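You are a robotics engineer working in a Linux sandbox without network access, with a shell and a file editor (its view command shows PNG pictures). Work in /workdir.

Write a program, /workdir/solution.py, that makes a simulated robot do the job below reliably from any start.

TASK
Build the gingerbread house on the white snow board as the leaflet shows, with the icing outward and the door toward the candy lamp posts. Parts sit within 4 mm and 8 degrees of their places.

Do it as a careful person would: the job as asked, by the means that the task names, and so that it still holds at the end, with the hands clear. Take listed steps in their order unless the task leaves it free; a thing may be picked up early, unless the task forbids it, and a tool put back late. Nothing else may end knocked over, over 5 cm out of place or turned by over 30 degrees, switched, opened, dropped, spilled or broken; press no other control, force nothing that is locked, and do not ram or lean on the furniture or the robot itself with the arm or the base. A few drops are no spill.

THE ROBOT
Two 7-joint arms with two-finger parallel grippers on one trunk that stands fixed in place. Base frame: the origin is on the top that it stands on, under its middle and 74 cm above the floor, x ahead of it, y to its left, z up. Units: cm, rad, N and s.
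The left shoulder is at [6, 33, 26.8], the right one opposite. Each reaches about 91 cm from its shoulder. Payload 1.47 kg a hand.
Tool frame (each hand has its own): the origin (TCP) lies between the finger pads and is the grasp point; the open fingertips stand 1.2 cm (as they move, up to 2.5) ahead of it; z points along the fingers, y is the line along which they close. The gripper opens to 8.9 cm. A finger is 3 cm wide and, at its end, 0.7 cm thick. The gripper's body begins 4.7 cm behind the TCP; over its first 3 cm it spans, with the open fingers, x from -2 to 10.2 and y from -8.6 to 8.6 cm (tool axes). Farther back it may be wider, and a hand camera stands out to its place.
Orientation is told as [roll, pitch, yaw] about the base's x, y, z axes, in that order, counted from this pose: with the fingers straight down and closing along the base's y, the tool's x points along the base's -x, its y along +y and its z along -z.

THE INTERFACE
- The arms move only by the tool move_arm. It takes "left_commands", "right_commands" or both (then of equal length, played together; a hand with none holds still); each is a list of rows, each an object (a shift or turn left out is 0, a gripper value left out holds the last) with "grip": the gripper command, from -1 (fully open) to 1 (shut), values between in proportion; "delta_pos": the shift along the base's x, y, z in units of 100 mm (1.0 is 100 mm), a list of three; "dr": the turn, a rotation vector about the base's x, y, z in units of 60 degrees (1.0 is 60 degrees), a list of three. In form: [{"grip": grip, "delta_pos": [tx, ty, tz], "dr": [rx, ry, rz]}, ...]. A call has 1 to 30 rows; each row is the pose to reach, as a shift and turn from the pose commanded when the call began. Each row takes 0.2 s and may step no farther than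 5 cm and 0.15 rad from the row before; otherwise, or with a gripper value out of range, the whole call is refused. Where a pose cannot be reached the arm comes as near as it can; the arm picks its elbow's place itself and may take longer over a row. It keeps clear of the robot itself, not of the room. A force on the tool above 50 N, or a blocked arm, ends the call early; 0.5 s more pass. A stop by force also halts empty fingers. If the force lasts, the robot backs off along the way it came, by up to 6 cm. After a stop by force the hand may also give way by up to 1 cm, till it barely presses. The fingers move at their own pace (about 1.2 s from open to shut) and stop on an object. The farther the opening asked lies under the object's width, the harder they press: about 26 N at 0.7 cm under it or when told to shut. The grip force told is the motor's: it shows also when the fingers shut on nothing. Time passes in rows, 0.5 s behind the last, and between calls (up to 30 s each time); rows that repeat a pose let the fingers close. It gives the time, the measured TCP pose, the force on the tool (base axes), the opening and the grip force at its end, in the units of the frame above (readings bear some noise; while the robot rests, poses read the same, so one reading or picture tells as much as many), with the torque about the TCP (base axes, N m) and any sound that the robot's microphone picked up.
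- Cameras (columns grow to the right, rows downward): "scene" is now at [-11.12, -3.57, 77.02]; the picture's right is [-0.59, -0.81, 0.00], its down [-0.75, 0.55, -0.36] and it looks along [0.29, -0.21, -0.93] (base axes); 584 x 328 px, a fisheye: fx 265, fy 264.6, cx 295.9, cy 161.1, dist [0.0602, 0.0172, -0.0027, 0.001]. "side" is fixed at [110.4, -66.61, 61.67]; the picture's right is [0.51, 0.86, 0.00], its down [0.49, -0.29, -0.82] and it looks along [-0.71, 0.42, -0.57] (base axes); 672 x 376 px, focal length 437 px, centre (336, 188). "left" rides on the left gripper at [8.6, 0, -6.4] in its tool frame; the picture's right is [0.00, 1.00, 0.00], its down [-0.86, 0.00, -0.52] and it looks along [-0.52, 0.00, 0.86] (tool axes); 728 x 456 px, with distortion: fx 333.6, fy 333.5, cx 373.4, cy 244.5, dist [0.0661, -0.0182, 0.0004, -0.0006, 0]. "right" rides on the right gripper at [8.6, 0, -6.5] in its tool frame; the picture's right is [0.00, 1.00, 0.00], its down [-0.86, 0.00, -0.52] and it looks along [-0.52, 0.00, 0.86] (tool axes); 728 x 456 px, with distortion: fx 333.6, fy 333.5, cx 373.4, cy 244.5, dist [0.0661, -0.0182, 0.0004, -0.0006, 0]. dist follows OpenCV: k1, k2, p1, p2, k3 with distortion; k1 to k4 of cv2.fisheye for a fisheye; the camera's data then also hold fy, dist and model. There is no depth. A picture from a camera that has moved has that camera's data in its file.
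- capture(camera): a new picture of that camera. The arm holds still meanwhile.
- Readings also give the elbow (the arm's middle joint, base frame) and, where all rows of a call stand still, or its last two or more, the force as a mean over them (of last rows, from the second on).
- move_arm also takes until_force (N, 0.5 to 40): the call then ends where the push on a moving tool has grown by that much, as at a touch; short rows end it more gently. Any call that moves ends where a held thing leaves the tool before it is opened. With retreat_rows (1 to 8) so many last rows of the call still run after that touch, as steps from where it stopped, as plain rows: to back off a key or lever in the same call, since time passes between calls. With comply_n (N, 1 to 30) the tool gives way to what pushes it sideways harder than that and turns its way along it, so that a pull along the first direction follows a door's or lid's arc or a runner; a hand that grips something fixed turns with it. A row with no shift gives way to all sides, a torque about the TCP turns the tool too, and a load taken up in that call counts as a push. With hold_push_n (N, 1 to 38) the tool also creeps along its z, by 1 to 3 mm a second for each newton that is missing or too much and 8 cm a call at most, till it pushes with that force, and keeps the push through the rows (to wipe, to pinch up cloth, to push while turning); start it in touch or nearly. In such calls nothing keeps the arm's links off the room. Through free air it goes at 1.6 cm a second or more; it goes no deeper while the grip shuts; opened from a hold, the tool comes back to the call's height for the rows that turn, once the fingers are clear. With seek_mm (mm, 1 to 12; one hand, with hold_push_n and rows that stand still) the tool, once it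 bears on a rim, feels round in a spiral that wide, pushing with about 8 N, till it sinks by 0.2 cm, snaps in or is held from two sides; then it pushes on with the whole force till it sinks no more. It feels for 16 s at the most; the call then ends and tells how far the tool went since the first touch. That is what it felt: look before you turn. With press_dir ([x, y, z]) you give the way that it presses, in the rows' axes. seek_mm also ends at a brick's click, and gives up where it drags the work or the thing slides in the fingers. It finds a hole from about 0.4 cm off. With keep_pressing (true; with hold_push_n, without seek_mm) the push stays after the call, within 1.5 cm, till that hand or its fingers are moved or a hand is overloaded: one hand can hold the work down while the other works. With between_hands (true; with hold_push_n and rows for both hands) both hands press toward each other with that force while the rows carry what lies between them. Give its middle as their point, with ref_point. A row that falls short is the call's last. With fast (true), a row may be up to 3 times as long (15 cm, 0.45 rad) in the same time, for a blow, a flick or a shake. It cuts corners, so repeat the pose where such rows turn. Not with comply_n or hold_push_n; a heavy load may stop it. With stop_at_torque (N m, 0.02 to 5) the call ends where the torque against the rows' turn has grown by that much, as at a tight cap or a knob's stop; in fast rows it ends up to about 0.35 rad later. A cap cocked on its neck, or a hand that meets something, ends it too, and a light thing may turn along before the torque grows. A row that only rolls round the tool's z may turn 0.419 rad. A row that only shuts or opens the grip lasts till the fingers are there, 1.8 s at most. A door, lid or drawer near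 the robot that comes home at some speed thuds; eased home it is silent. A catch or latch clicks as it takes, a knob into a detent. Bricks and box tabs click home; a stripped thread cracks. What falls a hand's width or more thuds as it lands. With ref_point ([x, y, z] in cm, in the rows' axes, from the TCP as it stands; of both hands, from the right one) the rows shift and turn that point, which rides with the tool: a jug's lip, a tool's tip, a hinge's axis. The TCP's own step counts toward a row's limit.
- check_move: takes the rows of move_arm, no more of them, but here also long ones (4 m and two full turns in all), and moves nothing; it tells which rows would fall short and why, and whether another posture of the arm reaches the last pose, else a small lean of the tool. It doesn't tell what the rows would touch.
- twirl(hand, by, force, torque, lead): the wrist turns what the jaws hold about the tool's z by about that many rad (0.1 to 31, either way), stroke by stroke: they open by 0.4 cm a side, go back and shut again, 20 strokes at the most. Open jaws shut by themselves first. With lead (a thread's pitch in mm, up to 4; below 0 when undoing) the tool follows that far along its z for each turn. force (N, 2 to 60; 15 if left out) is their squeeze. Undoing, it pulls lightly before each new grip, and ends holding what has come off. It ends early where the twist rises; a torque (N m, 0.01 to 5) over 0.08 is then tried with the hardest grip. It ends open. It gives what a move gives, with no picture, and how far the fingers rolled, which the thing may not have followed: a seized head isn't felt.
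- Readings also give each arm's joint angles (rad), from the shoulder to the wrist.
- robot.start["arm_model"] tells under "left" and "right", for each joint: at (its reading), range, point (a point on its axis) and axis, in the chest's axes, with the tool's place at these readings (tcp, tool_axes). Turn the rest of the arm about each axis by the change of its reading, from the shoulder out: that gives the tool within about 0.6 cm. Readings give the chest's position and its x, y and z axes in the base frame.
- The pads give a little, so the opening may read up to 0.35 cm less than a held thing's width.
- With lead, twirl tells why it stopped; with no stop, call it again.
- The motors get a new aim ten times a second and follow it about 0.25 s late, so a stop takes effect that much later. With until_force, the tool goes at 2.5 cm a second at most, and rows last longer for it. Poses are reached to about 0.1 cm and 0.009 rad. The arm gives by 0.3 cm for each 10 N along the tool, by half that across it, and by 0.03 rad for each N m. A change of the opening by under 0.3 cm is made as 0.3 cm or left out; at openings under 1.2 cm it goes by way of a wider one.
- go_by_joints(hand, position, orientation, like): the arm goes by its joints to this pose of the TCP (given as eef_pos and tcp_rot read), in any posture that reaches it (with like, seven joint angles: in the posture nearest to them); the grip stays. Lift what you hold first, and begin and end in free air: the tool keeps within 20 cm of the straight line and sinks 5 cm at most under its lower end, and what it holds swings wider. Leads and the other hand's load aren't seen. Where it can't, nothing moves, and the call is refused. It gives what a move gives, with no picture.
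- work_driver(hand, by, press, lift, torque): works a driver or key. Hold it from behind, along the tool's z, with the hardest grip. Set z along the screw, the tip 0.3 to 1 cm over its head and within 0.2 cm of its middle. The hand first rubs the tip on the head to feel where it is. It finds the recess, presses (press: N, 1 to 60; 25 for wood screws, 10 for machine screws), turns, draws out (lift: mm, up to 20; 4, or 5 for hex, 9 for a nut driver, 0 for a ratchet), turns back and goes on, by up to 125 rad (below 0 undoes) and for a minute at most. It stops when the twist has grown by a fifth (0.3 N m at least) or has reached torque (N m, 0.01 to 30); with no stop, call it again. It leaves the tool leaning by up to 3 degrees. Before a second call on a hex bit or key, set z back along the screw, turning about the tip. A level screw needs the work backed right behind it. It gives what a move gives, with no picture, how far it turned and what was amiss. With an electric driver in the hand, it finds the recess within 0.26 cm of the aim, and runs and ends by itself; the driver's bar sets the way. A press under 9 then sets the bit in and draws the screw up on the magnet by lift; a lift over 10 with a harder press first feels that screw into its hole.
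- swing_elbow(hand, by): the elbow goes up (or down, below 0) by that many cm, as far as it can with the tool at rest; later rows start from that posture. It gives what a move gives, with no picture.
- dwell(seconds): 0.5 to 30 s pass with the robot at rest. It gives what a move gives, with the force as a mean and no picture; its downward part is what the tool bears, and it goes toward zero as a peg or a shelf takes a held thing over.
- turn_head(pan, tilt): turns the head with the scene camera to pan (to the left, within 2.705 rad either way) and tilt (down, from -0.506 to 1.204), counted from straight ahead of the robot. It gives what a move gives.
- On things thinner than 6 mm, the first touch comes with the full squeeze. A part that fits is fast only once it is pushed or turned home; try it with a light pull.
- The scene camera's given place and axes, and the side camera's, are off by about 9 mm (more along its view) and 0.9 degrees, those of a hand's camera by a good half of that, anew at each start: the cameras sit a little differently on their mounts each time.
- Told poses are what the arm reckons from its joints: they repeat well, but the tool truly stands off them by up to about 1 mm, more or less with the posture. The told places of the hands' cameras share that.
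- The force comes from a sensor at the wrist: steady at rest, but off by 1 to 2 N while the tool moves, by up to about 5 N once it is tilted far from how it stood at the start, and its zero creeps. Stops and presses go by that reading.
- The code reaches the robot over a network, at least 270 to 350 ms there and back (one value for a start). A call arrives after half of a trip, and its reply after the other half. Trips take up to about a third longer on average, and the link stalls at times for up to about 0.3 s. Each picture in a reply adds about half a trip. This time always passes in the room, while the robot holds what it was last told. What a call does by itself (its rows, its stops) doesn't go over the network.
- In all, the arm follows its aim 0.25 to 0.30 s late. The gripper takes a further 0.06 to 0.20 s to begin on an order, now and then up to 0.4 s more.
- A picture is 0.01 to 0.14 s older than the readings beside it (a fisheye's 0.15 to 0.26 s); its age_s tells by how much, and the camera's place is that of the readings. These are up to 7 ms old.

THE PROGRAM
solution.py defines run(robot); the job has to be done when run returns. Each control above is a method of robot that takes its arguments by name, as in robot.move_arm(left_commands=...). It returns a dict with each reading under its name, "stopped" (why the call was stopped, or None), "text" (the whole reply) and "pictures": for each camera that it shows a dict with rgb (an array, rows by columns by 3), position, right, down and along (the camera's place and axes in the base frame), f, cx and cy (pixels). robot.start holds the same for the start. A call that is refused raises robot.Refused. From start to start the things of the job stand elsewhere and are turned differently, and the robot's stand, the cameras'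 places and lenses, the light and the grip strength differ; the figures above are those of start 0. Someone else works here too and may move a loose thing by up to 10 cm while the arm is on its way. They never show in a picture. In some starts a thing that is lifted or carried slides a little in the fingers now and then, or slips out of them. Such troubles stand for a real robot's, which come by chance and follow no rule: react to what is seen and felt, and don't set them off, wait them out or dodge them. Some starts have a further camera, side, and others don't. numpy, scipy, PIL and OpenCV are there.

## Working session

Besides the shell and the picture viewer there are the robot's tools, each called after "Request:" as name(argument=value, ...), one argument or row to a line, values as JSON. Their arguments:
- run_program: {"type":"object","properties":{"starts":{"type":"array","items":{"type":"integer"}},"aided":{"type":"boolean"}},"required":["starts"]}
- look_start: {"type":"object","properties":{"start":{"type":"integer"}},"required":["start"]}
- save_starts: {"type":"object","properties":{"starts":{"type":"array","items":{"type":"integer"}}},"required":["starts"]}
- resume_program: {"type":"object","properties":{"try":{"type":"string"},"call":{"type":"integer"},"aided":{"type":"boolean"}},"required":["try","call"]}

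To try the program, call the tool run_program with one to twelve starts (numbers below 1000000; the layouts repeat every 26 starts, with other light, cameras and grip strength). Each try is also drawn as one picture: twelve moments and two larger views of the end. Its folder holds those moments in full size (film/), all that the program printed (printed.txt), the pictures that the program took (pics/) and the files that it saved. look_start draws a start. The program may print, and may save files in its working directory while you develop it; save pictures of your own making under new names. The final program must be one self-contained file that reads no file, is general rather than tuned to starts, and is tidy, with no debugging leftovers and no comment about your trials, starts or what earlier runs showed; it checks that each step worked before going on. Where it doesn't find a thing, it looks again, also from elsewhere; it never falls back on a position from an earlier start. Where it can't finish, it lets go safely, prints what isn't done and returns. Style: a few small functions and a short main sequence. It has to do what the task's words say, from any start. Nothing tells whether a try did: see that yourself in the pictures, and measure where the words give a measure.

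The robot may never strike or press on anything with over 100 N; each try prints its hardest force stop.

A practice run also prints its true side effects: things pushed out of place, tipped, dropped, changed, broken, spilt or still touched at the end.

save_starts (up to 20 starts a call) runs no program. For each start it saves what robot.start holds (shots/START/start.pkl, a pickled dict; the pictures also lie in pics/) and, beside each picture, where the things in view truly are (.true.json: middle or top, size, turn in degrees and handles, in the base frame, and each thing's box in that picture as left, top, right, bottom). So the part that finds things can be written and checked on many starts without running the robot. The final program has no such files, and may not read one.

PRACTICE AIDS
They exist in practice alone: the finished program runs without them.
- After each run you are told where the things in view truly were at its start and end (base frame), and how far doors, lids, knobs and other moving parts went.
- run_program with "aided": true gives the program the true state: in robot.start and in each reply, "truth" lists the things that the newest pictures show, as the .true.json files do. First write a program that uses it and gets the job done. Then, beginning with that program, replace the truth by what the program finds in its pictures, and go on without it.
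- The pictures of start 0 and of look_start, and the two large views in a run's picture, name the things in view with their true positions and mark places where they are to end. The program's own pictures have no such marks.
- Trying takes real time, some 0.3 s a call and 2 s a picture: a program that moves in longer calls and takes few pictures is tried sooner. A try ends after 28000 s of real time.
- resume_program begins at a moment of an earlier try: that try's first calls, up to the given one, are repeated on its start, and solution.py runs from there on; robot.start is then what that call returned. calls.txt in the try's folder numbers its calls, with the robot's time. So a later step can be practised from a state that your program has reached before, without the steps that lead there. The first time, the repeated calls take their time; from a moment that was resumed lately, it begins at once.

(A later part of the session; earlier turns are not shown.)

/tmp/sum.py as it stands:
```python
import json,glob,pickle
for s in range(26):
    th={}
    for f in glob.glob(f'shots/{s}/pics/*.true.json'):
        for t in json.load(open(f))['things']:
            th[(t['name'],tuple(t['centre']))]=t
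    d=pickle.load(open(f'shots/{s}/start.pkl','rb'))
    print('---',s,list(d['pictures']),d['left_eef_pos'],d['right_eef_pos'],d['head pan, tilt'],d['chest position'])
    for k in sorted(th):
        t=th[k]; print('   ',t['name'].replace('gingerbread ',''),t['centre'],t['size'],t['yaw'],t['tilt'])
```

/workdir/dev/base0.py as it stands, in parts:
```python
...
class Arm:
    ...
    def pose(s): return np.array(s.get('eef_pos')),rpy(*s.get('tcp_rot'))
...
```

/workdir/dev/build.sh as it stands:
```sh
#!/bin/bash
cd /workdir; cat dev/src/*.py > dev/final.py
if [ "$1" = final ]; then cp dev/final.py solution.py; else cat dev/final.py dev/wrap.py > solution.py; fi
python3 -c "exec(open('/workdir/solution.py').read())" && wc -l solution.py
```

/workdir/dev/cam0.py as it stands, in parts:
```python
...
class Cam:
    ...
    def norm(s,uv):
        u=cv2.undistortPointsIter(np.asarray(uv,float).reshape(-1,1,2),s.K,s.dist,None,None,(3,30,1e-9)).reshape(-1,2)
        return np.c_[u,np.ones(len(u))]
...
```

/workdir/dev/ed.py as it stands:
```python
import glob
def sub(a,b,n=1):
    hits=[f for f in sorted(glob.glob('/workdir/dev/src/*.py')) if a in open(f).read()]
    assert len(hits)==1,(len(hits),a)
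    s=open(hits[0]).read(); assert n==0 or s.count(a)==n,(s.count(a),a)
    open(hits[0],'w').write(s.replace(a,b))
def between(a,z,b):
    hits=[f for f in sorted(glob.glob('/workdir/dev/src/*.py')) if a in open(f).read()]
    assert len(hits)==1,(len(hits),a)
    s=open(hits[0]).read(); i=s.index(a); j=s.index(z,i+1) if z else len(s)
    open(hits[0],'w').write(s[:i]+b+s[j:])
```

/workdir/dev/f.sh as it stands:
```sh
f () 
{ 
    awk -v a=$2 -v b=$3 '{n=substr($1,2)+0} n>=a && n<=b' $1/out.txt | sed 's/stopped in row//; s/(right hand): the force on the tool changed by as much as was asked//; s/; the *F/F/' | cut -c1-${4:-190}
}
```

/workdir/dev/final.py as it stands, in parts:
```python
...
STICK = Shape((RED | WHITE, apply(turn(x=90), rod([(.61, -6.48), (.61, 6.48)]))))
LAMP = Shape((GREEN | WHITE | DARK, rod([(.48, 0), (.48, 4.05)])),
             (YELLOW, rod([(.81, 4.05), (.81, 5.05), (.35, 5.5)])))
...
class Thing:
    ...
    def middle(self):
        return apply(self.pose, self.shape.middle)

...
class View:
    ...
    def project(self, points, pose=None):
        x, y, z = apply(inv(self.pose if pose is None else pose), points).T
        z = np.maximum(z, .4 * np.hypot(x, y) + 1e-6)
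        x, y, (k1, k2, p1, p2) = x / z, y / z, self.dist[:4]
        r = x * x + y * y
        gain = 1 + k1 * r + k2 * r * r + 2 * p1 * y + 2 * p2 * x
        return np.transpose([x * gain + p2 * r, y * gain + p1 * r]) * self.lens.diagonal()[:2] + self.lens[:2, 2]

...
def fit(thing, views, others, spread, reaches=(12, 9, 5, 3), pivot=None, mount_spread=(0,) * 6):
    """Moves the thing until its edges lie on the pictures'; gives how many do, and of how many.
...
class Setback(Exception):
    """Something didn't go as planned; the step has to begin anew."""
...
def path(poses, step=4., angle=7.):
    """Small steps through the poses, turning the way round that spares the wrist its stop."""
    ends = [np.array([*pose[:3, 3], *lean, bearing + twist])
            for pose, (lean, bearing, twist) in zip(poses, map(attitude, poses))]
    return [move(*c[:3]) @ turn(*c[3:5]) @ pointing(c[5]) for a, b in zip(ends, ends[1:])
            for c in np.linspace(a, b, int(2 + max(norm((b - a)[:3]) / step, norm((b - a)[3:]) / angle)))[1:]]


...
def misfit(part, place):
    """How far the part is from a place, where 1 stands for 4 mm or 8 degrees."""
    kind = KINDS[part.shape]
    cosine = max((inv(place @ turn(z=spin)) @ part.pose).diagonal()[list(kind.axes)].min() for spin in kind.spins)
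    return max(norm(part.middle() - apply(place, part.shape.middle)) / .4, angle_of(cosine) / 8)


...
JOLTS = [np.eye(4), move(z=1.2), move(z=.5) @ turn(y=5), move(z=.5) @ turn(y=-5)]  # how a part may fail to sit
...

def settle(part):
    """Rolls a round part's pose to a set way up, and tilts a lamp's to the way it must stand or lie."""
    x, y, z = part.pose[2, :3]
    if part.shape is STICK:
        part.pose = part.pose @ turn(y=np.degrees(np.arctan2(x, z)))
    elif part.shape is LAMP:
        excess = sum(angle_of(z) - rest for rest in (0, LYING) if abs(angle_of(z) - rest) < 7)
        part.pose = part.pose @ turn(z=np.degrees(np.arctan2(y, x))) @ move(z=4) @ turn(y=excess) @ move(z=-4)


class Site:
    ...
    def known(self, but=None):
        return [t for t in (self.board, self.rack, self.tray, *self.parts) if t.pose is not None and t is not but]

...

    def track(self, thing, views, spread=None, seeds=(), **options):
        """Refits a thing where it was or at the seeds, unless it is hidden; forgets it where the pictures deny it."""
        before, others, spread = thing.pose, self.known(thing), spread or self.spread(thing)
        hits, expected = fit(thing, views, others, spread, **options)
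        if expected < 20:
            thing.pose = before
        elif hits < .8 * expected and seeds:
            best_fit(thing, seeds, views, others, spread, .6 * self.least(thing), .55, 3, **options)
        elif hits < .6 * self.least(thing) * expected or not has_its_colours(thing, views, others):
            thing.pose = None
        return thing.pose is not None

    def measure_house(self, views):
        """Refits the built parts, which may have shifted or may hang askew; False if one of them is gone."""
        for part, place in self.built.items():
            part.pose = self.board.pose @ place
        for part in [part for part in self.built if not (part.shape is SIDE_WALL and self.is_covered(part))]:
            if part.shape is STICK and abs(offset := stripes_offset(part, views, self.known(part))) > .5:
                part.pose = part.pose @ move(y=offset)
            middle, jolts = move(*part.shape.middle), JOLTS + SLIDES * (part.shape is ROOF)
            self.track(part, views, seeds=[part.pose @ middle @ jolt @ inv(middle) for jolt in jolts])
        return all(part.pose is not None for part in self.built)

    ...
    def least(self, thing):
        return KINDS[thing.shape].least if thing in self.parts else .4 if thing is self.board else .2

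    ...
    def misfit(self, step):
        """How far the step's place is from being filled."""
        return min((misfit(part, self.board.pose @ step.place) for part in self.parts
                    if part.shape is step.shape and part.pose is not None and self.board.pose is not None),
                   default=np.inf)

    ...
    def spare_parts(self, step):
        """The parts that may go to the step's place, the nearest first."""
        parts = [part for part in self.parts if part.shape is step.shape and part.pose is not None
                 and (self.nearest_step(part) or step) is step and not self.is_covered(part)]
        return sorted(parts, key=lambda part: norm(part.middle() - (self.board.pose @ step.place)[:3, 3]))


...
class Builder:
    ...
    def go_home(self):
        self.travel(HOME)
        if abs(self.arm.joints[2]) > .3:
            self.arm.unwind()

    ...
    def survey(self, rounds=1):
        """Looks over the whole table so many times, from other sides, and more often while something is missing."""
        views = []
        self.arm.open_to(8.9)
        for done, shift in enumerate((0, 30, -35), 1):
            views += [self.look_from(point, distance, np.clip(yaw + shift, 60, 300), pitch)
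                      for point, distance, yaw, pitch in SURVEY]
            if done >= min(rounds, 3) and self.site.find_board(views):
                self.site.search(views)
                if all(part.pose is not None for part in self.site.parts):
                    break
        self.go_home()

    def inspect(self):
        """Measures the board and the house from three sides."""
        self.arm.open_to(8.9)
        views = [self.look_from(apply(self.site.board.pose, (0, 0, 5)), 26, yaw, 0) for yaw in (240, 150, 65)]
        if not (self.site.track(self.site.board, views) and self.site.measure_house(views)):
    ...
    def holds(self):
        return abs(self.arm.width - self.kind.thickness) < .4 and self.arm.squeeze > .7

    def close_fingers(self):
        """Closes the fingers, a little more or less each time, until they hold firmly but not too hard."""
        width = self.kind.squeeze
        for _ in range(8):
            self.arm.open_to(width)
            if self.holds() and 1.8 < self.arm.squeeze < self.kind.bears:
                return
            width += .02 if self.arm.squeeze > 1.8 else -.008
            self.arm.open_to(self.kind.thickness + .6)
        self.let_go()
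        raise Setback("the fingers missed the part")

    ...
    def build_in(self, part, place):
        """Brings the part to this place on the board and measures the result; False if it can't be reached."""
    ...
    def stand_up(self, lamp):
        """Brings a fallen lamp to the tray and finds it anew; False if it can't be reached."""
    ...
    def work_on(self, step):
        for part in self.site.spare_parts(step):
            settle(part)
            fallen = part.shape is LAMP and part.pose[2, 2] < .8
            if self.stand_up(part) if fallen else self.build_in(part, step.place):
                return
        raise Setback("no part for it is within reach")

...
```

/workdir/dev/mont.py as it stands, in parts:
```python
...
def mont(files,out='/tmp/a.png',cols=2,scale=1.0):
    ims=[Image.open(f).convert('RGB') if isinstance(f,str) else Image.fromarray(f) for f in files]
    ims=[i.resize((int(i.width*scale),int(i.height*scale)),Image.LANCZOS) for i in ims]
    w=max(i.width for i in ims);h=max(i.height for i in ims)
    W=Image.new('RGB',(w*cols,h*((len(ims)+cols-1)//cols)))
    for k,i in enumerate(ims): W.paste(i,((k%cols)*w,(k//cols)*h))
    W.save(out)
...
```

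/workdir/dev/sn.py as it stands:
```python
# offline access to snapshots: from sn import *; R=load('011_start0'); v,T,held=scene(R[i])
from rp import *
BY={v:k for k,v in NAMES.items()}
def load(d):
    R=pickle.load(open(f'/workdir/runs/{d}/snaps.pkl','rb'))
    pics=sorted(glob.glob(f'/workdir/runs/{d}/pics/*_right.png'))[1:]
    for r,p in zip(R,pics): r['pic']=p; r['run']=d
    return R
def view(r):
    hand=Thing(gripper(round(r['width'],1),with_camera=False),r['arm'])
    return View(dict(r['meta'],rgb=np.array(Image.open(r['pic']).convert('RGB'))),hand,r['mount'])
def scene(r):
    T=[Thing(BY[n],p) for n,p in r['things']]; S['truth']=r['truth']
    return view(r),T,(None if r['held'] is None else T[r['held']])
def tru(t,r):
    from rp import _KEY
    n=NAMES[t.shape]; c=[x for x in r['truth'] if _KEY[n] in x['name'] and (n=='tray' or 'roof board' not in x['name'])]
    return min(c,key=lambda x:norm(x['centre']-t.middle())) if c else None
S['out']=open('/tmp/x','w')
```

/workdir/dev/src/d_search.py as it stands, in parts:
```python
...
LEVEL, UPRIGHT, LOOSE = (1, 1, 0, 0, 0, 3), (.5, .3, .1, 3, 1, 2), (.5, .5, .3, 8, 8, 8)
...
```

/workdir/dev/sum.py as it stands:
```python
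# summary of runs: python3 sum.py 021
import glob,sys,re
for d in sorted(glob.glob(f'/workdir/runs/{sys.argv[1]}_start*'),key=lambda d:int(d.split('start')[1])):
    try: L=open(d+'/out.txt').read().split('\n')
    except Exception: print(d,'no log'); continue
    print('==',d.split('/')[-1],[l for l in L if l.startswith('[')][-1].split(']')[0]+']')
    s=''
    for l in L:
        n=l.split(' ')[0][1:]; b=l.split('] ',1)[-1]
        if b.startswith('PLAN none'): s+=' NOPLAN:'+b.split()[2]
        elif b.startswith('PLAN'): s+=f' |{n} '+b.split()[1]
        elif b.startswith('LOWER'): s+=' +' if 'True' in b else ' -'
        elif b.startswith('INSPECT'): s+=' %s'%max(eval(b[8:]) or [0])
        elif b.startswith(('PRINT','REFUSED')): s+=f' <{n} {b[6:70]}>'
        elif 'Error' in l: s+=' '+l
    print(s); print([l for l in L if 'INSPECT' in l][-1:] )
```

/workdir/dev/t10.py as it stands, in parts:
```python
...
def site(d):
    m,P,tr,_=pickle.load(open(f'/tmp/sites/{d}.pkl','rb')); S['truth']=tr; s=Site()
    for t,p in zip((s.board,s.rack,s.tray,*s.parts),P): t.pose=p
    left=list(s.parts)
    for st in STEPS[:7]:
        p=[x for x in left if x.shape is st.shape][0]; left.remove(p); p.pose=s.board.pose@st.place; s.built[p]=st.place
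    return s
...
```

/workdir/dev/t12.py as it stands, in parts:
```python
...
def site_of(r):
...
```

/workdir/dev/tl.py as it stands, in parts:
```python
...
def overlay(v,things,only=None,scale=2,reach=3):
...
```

```bash
cd /workdir/runs; python3 - <<'E'
import pickle,glob
for d in sorted(glob.glob('0[23]*_start*')):
    try: st,C=pickle.load(open(d+'/calls.pkl','rb'))
    except Exception: continue
    for n,(name,k,r) in enumerate(C,1):
        if isinstance(r,dict) and r.get('stopped') and 'left the tool' in r['stopped']:
            p=C[n-2][2]
            print(d,n,r['stopped'][:18],'of',len(k['right_commands']),p.get('right_eef_pos'),'->',r['right_eef_pos'],'w',p.get('right_grip_width'),r['right_grip_width'],r['right_finger_force'],r.get('heard'))
E
source ../dev/f.sh; f 033_start547 23 34 170 | grep -v track;  f 030_start536 23 24 170 | grep PLAN; f 030_start534 300 312 150 | grep -v "track"
```

```text
020_start4 190 stopped in row 11  of 13 [57.66, -29.56, 8.12] -> [57.72, -29.71, 6.66] w 0.69 0.69 3.2 None
021_start0 196 stopped in row 7 ( of 20 [76.2, -9.76, 7.69] -> [76.16, -9.8, 19.75] w 1.91 1.37 0.0 None
021_start101 192 stopped in row 6 ( of 20 [76.27, -9.62, 7.87] -> [76.09, -9.64, 17.79] w 1.92 1.44 0.1 thud
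026_start433 187 stopped in row 4 ( of 20 [71.11, -23.23, 7.64] -> [71.17, -23.15, 16.96] w 1.95 1.48 0.0 None
026_start435 208 stopped in row 10  of 20 [72.48, -8.16, 7.57] -> [66.34, -12.23, 19.58] w 1.97 1.49 0.0 thud
028_start476 261 stopped in row 4 ( of 20 [77.04, -12.06, 7.57] -> [76.49, -12.31, 15.41] w 1.96 1.4 0.1 None
029_start520 247 stopped in row 3 ( of 6 [34.02, -24.82, 3.59] -> [33.95, -24.83, 4.78] w 0.72 0.45 0.0 None
030_start529 216 stopped in row 5 ( of 7 [72.59, -29.23, 4.02] -> [72.56, -29.23, 6.09] w 1.12 0.72 0.1 None
030_start534 317 stopped in row 14  of 14 [55.57, -28.16, 8.15] -> [55.58, -28.15, 6.32] w 0.68 0.68 3.6 None
030_start535 163 stopped in row 6 ( of 7 [74.98, -21.52, 4.54] -> [75.0, -21.47, 6.76] w 1.96 1.44 0.0 None
030_start536 33 stopped in row 8 ( of 20 [22.88, -6.84, 12.26] -> [26.29, -7.28, 20.28] w 0.64 0.21 0.1 thud
030_start536 196 stopped in row 7 ( of 7 [72.96, -8.61, 4.59] -> [72.94, -8.59, 7.17] w 1.96 1.47 0.0 None
033_start532 191 stopped in row 6 ( of 7 [72.62, -8.29, 4.65] -> [72.59, -8.34, 6.84] w 1.96 1.48 0.2 None
033_start547 34 stopped in row 13  of 14 [39.44, -11.17, 20.34] -> [50.94, -14.23, 19.63] w 0.59 0.23 0.1 None
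[23 63s] PLAN window drawback [0] tcp (-0.6 0.0 8.2) z (0.34 0.00 -0.94) pick lean/twist (0 -20) 288 put (1 20) 158 cpu 11
[31 85s]   grip 0.2 0.59 26.3
[34 96s] stop:  13 (right hand): the held thing left the tool; the commanded pose is now th F [1.3, -0.4, -0.9]
[34 96s]   follow failed (0.02 -0.07 3.77) [0.805, 0.403, -0.565, 1.644, 0.305, 1.506, 0.197]
[34 96s] PRINT window gable:  13 (right hand): the held thing left the tool; the commanded pose is now the measured one
[23 61s] PLAN window drawback [0] tcp (-0.6 0.0 8.2) z (0.34 0.00 -0.94) pick lean/twist (0 -20) 288 put (2 20) 151 cpu 11
[301 697s] INSPECT [0.2, 0.18, 0.0, 0.0, 0.06, 0.16, 0.16, 0.3, 0.37]
[303 699s] PLAN fir drawback [0] tcp (0.1 -0.0 5.3) z (-0.26 0.00 -0.97) pick lean/twist (1 15) 171 put (2 15) 167 cpu 48
[309 714s]   grip 0.62 0.68 3.3
[312 720s]   load at(55.3 -28.1 10.6) tilt 0 ERR(0.2 -0.1 0.0) ttilt 1 grip (0.09 0.01 5.25) (-0.26 -0.00 -0.97) w 0.72 3.8
```

```bash
cd /workdir/runs; for d in 033*; do grep -h -E "grip 0\.(6|5[0-9])" $d/out.txt | awk '{printf "%.3f:%s ", $4,$6}'; echo "| $d"; done; cd ../dev; python3 sum.py 033 | grep -v "^\['" | cut -c1-330 | grep -E " - |==|0\.[89]| 1\.[0-9]" | grep -B1 "|"
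```

```text
0.640:0.4 0.632:2.2 | 033_start532
0.640:1.5 0.632:1.7 0.624:1.8 0.616:1.6 0.608:1.6 0.600:2.2 | 033_start536
0.640:3.5 | 033_start540
0.640:2.4 | 033_start544
0.640:2.1 | 033_start546
| 033_start547
0.640:0.1 0.632:0.9 0.624:2.2 | 033_start548
0.640:0.2 0.632:1.5 0.624:2.2 | 033_start549
0.640:2.7 | 033_start550
0.640:3.2 | 033_start551
0.640:3.1 | 033_start552
0.640:4.2 | 033_start553
== 033_start540 [383 912s]
 |23 window + 0.14 |59 door + 0.13 |92 side + 0.22 |123 side + 0.37 |154 roof + 0.24 |183 roof <188 right roof: a part has moved> |209 roof + 0.38 |238 stick + 0.92 |265 stick + 0.63 |292 lamp + 0.7 |324 lamp + 0.62 |357 fir + 0.41 <383 The house is built.>
```

```bash
cd /workdir/dev; grep -h "track stick" ../runs/0{29,30,33}*/out.txt | grep " 1[23]\.[0-9])" | sed 's/.*ERR(//; s/).*//' | python3 -c "
import sys,numpy as np
a=np.loadtxt(sys.stdin); print(len(a)); print(np.percentile(a,(0,5,25,50,75,95,100),axis=0))"; cat > /tmp/a4.py <<'E'
import sys; sys.path.insert(0,'/workdir/dev')
from t12 import *
d,n='033_start540',255
R=load(d); i=[k for k,r in enumerate(R) if r['n']>n and 'inspect' in r['caller']][0]; s=site_of(R[i]); V=[view(r) for r in R[i:i+3]]
S['truth']=[t for r in R[i:i+3] for t in r['truth']]
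s.track(s.board,V); s.measure_house(V); st=[p for p in s.parts if p.shape is STICK][0]; print(err(st))
ims=[]
for v in V:
    im=overlay(v,s.known(),[st],1); c=v.project([st.middle()])[0].astype(int)
    im=np.array(im); x0=max(0,c[0]-150); y0=max(0,c[1]-130); ims.append(cv2.resize(im[y0:y0+260,x0:x0+300],(450,390),interpolation=cv2.INTER_CUBIC))
mont(ims,'/tmp/a.png',3)
E
python3 /tmp/a4.py
```

```text
183
[[-0.1 -0.2 -0.1]
 [-0.1 -0.1  0. ]
 [ 0.   0.   0. ]
 [ 0.   0.   0.1]
 [ 0.   0.1  0.1]
 [ 0.1  0.1  0.3]
 [ 0.1  0.2  0.4]]
at(49.2 -18.1 13.5) tilt 7 ERR(0.0 0.1 0.4) ttilt 90
```

View /tmp/a.png

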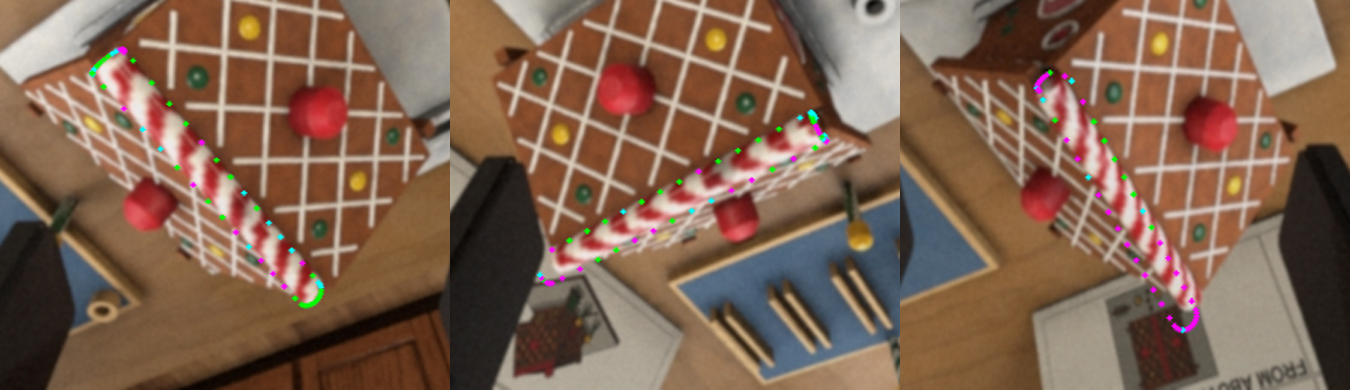

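```bash
cd /workdir/dev; cat > /tmp/a5.py <<'E'
import sys; sys.path.insert(0,'/workdir/dev')
from t12 import *
out=[]
for d in sorted(os.path.basename(x) for x in glob.glob('/workdir/runs/0[23][0369]_start*') if os.path.basename(x)[:3] in('026','029','030','033'))[int(sys.argv[1])::2]:
    R=load(d); I=[i for i in range(len(R)-2) if all('inspect' in R[i+k]['caller'] for k in range(3))]
    for i in I:
        s=site_of(R[i]); st=[p for p in s.built if p.shape is STICK]
        if not st: continue
        st=st[0]; V=[view(r) for r in R[i:i+3]]
        if not s.track(s.board,V): continue
        for p,pl in s.built.items(): p.pose=s.board.pose@pl
        base=st.pose; c=tru(st,R[i+2]); O=s.known(st); res=[]
        if c is None: continue
        for spread in (LOOSE,(.15,.5,.1,1,0,1)):
          for j in JOLTS[:3]:
            st.pose=base@j; h,e=fit(st,V,O,spread); res.append((h-.55*e,misfit(st,base),norm(st.middle()-c['centre'])))
        out.append(res)
pickle.dump(out,open(f'/tmp/st{sys.argv[1]}.pkl','wb'))
E
python3 /tmp/a5.py 0 & python3 /tmp/a5.py 1; wait; python3 - <<'E'
import pickle,numpy as np
np.set_printoptions(precision=2,suppress=True,linewidth=160)
A=np.array(pickle.load(open('/tmp/st0.pkl','rb'))+pickle.load(open('/tmp/st1.pkl','rb'))); print(A.shape)
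for name,B in (('loose',A[:,:3]),('tight',A[:,3:])):
    for fav in (3,8,15,1000):
        k=(B[:,:,0]-fav*np.log1p(np.arange(3))).argmax(1); r=B[np.arange(len(B)),k]
        print(name,fav,'misfit',np.percentile(r[:,1],(50,90,97,100)),'err',np.percentile(r[:,2],(50,90,97,100)))
E
```

```text
(195, 6, 3)
loose 3 misfit [0.25 0.58 0.79 1.16] err [0.11 0.29 0.49 4.07]
loose 8 misfit [0.21 0.39 0.57 1.02] err [0.1  0.2  0.4  4.07]
loose 15 misfit [0.2  0.38 0.55 1.02] err [0.1  0.19 0.33 4.07]
loose 1000 misfit [0.2  0.38 0.55 1.02] err [0.1  0.19 0.33 4.07]
tight 3 misfit [0.16 0.35 0.4  1.14] err [0.09 0.17 0.49 4.07]
tight 8 misfit [0.16 0.34 0.38 1.05] err [0.09 0.16 0.3  4.07]
tight 15 misfit [0.16 0.34 0.38 1.05] err [0.09 0.16 0.3  4.07]
tight 1000 misfit [0.16 0.34 0.38 1.05] err [0.09 0.16 0.3  4.07]
```

```bash
cd /workdir/dev; python3 - <<'E'
from ed import *
sub("def track(self, thing, views, spread=None, seeds=(), **options):","def track(self, thing, views, spread=None, seeds=(), favour=3, **options):")
sub(".6 * self.least(thing), .55, 3, **options)",".6 * self.least(thing), .55, favour, **options)")
sub("seeds=[part.pose @ middle @ jolt @ inv(middle) for jolt in jolts])","seeds=[part.pose @ middle @ jolt @ inv(middle) for jolt in jolts], favour=8)")
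sub("if self.holds() and 1.8 < self.arm.squeeze < self.kind.bears:","if self.holds() and 1.5 < self.arm.squeeze < self.kind.bears:")
sub("width += .02 if self.arm.squeeze > 1.8 else -.008","width += .02 if self.arm.squeeze >= self.kind.bears else -.008")
sub('''                    break
        self.go_home()

    def inspect''','''                    break
        self.go_home()
        if self.site.board.pose is None:
            raise Setback("the board isn't found")

    def inspect''')
sub('''        for part in self.site.spare_parts(step):
            settle(part)
            fallen = part.shape is LAMP and part.pose[2, 2] < .8
            if self.stand_up(part) if fallen else self.build_in(part, step.place):
''','''        if any(map(has_fallen, self.site.spare_parts(step))):
            self.survey()  # it may have rolled since it was seen
        for part in self.site.spare_parts(step):
            settle(part)
            if self.stand_up(part) if has_fallen(part) else self.build_in(part, step.place):
''')
sub('''def settle(part):''','''def has_fallen(part):
    return part.shape is LAMP and part.pose[2, 2] < .8


def settle(part):''')
E
./build.sh; awk 'length>120' final.py
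```

```text
1213 solution.py
```

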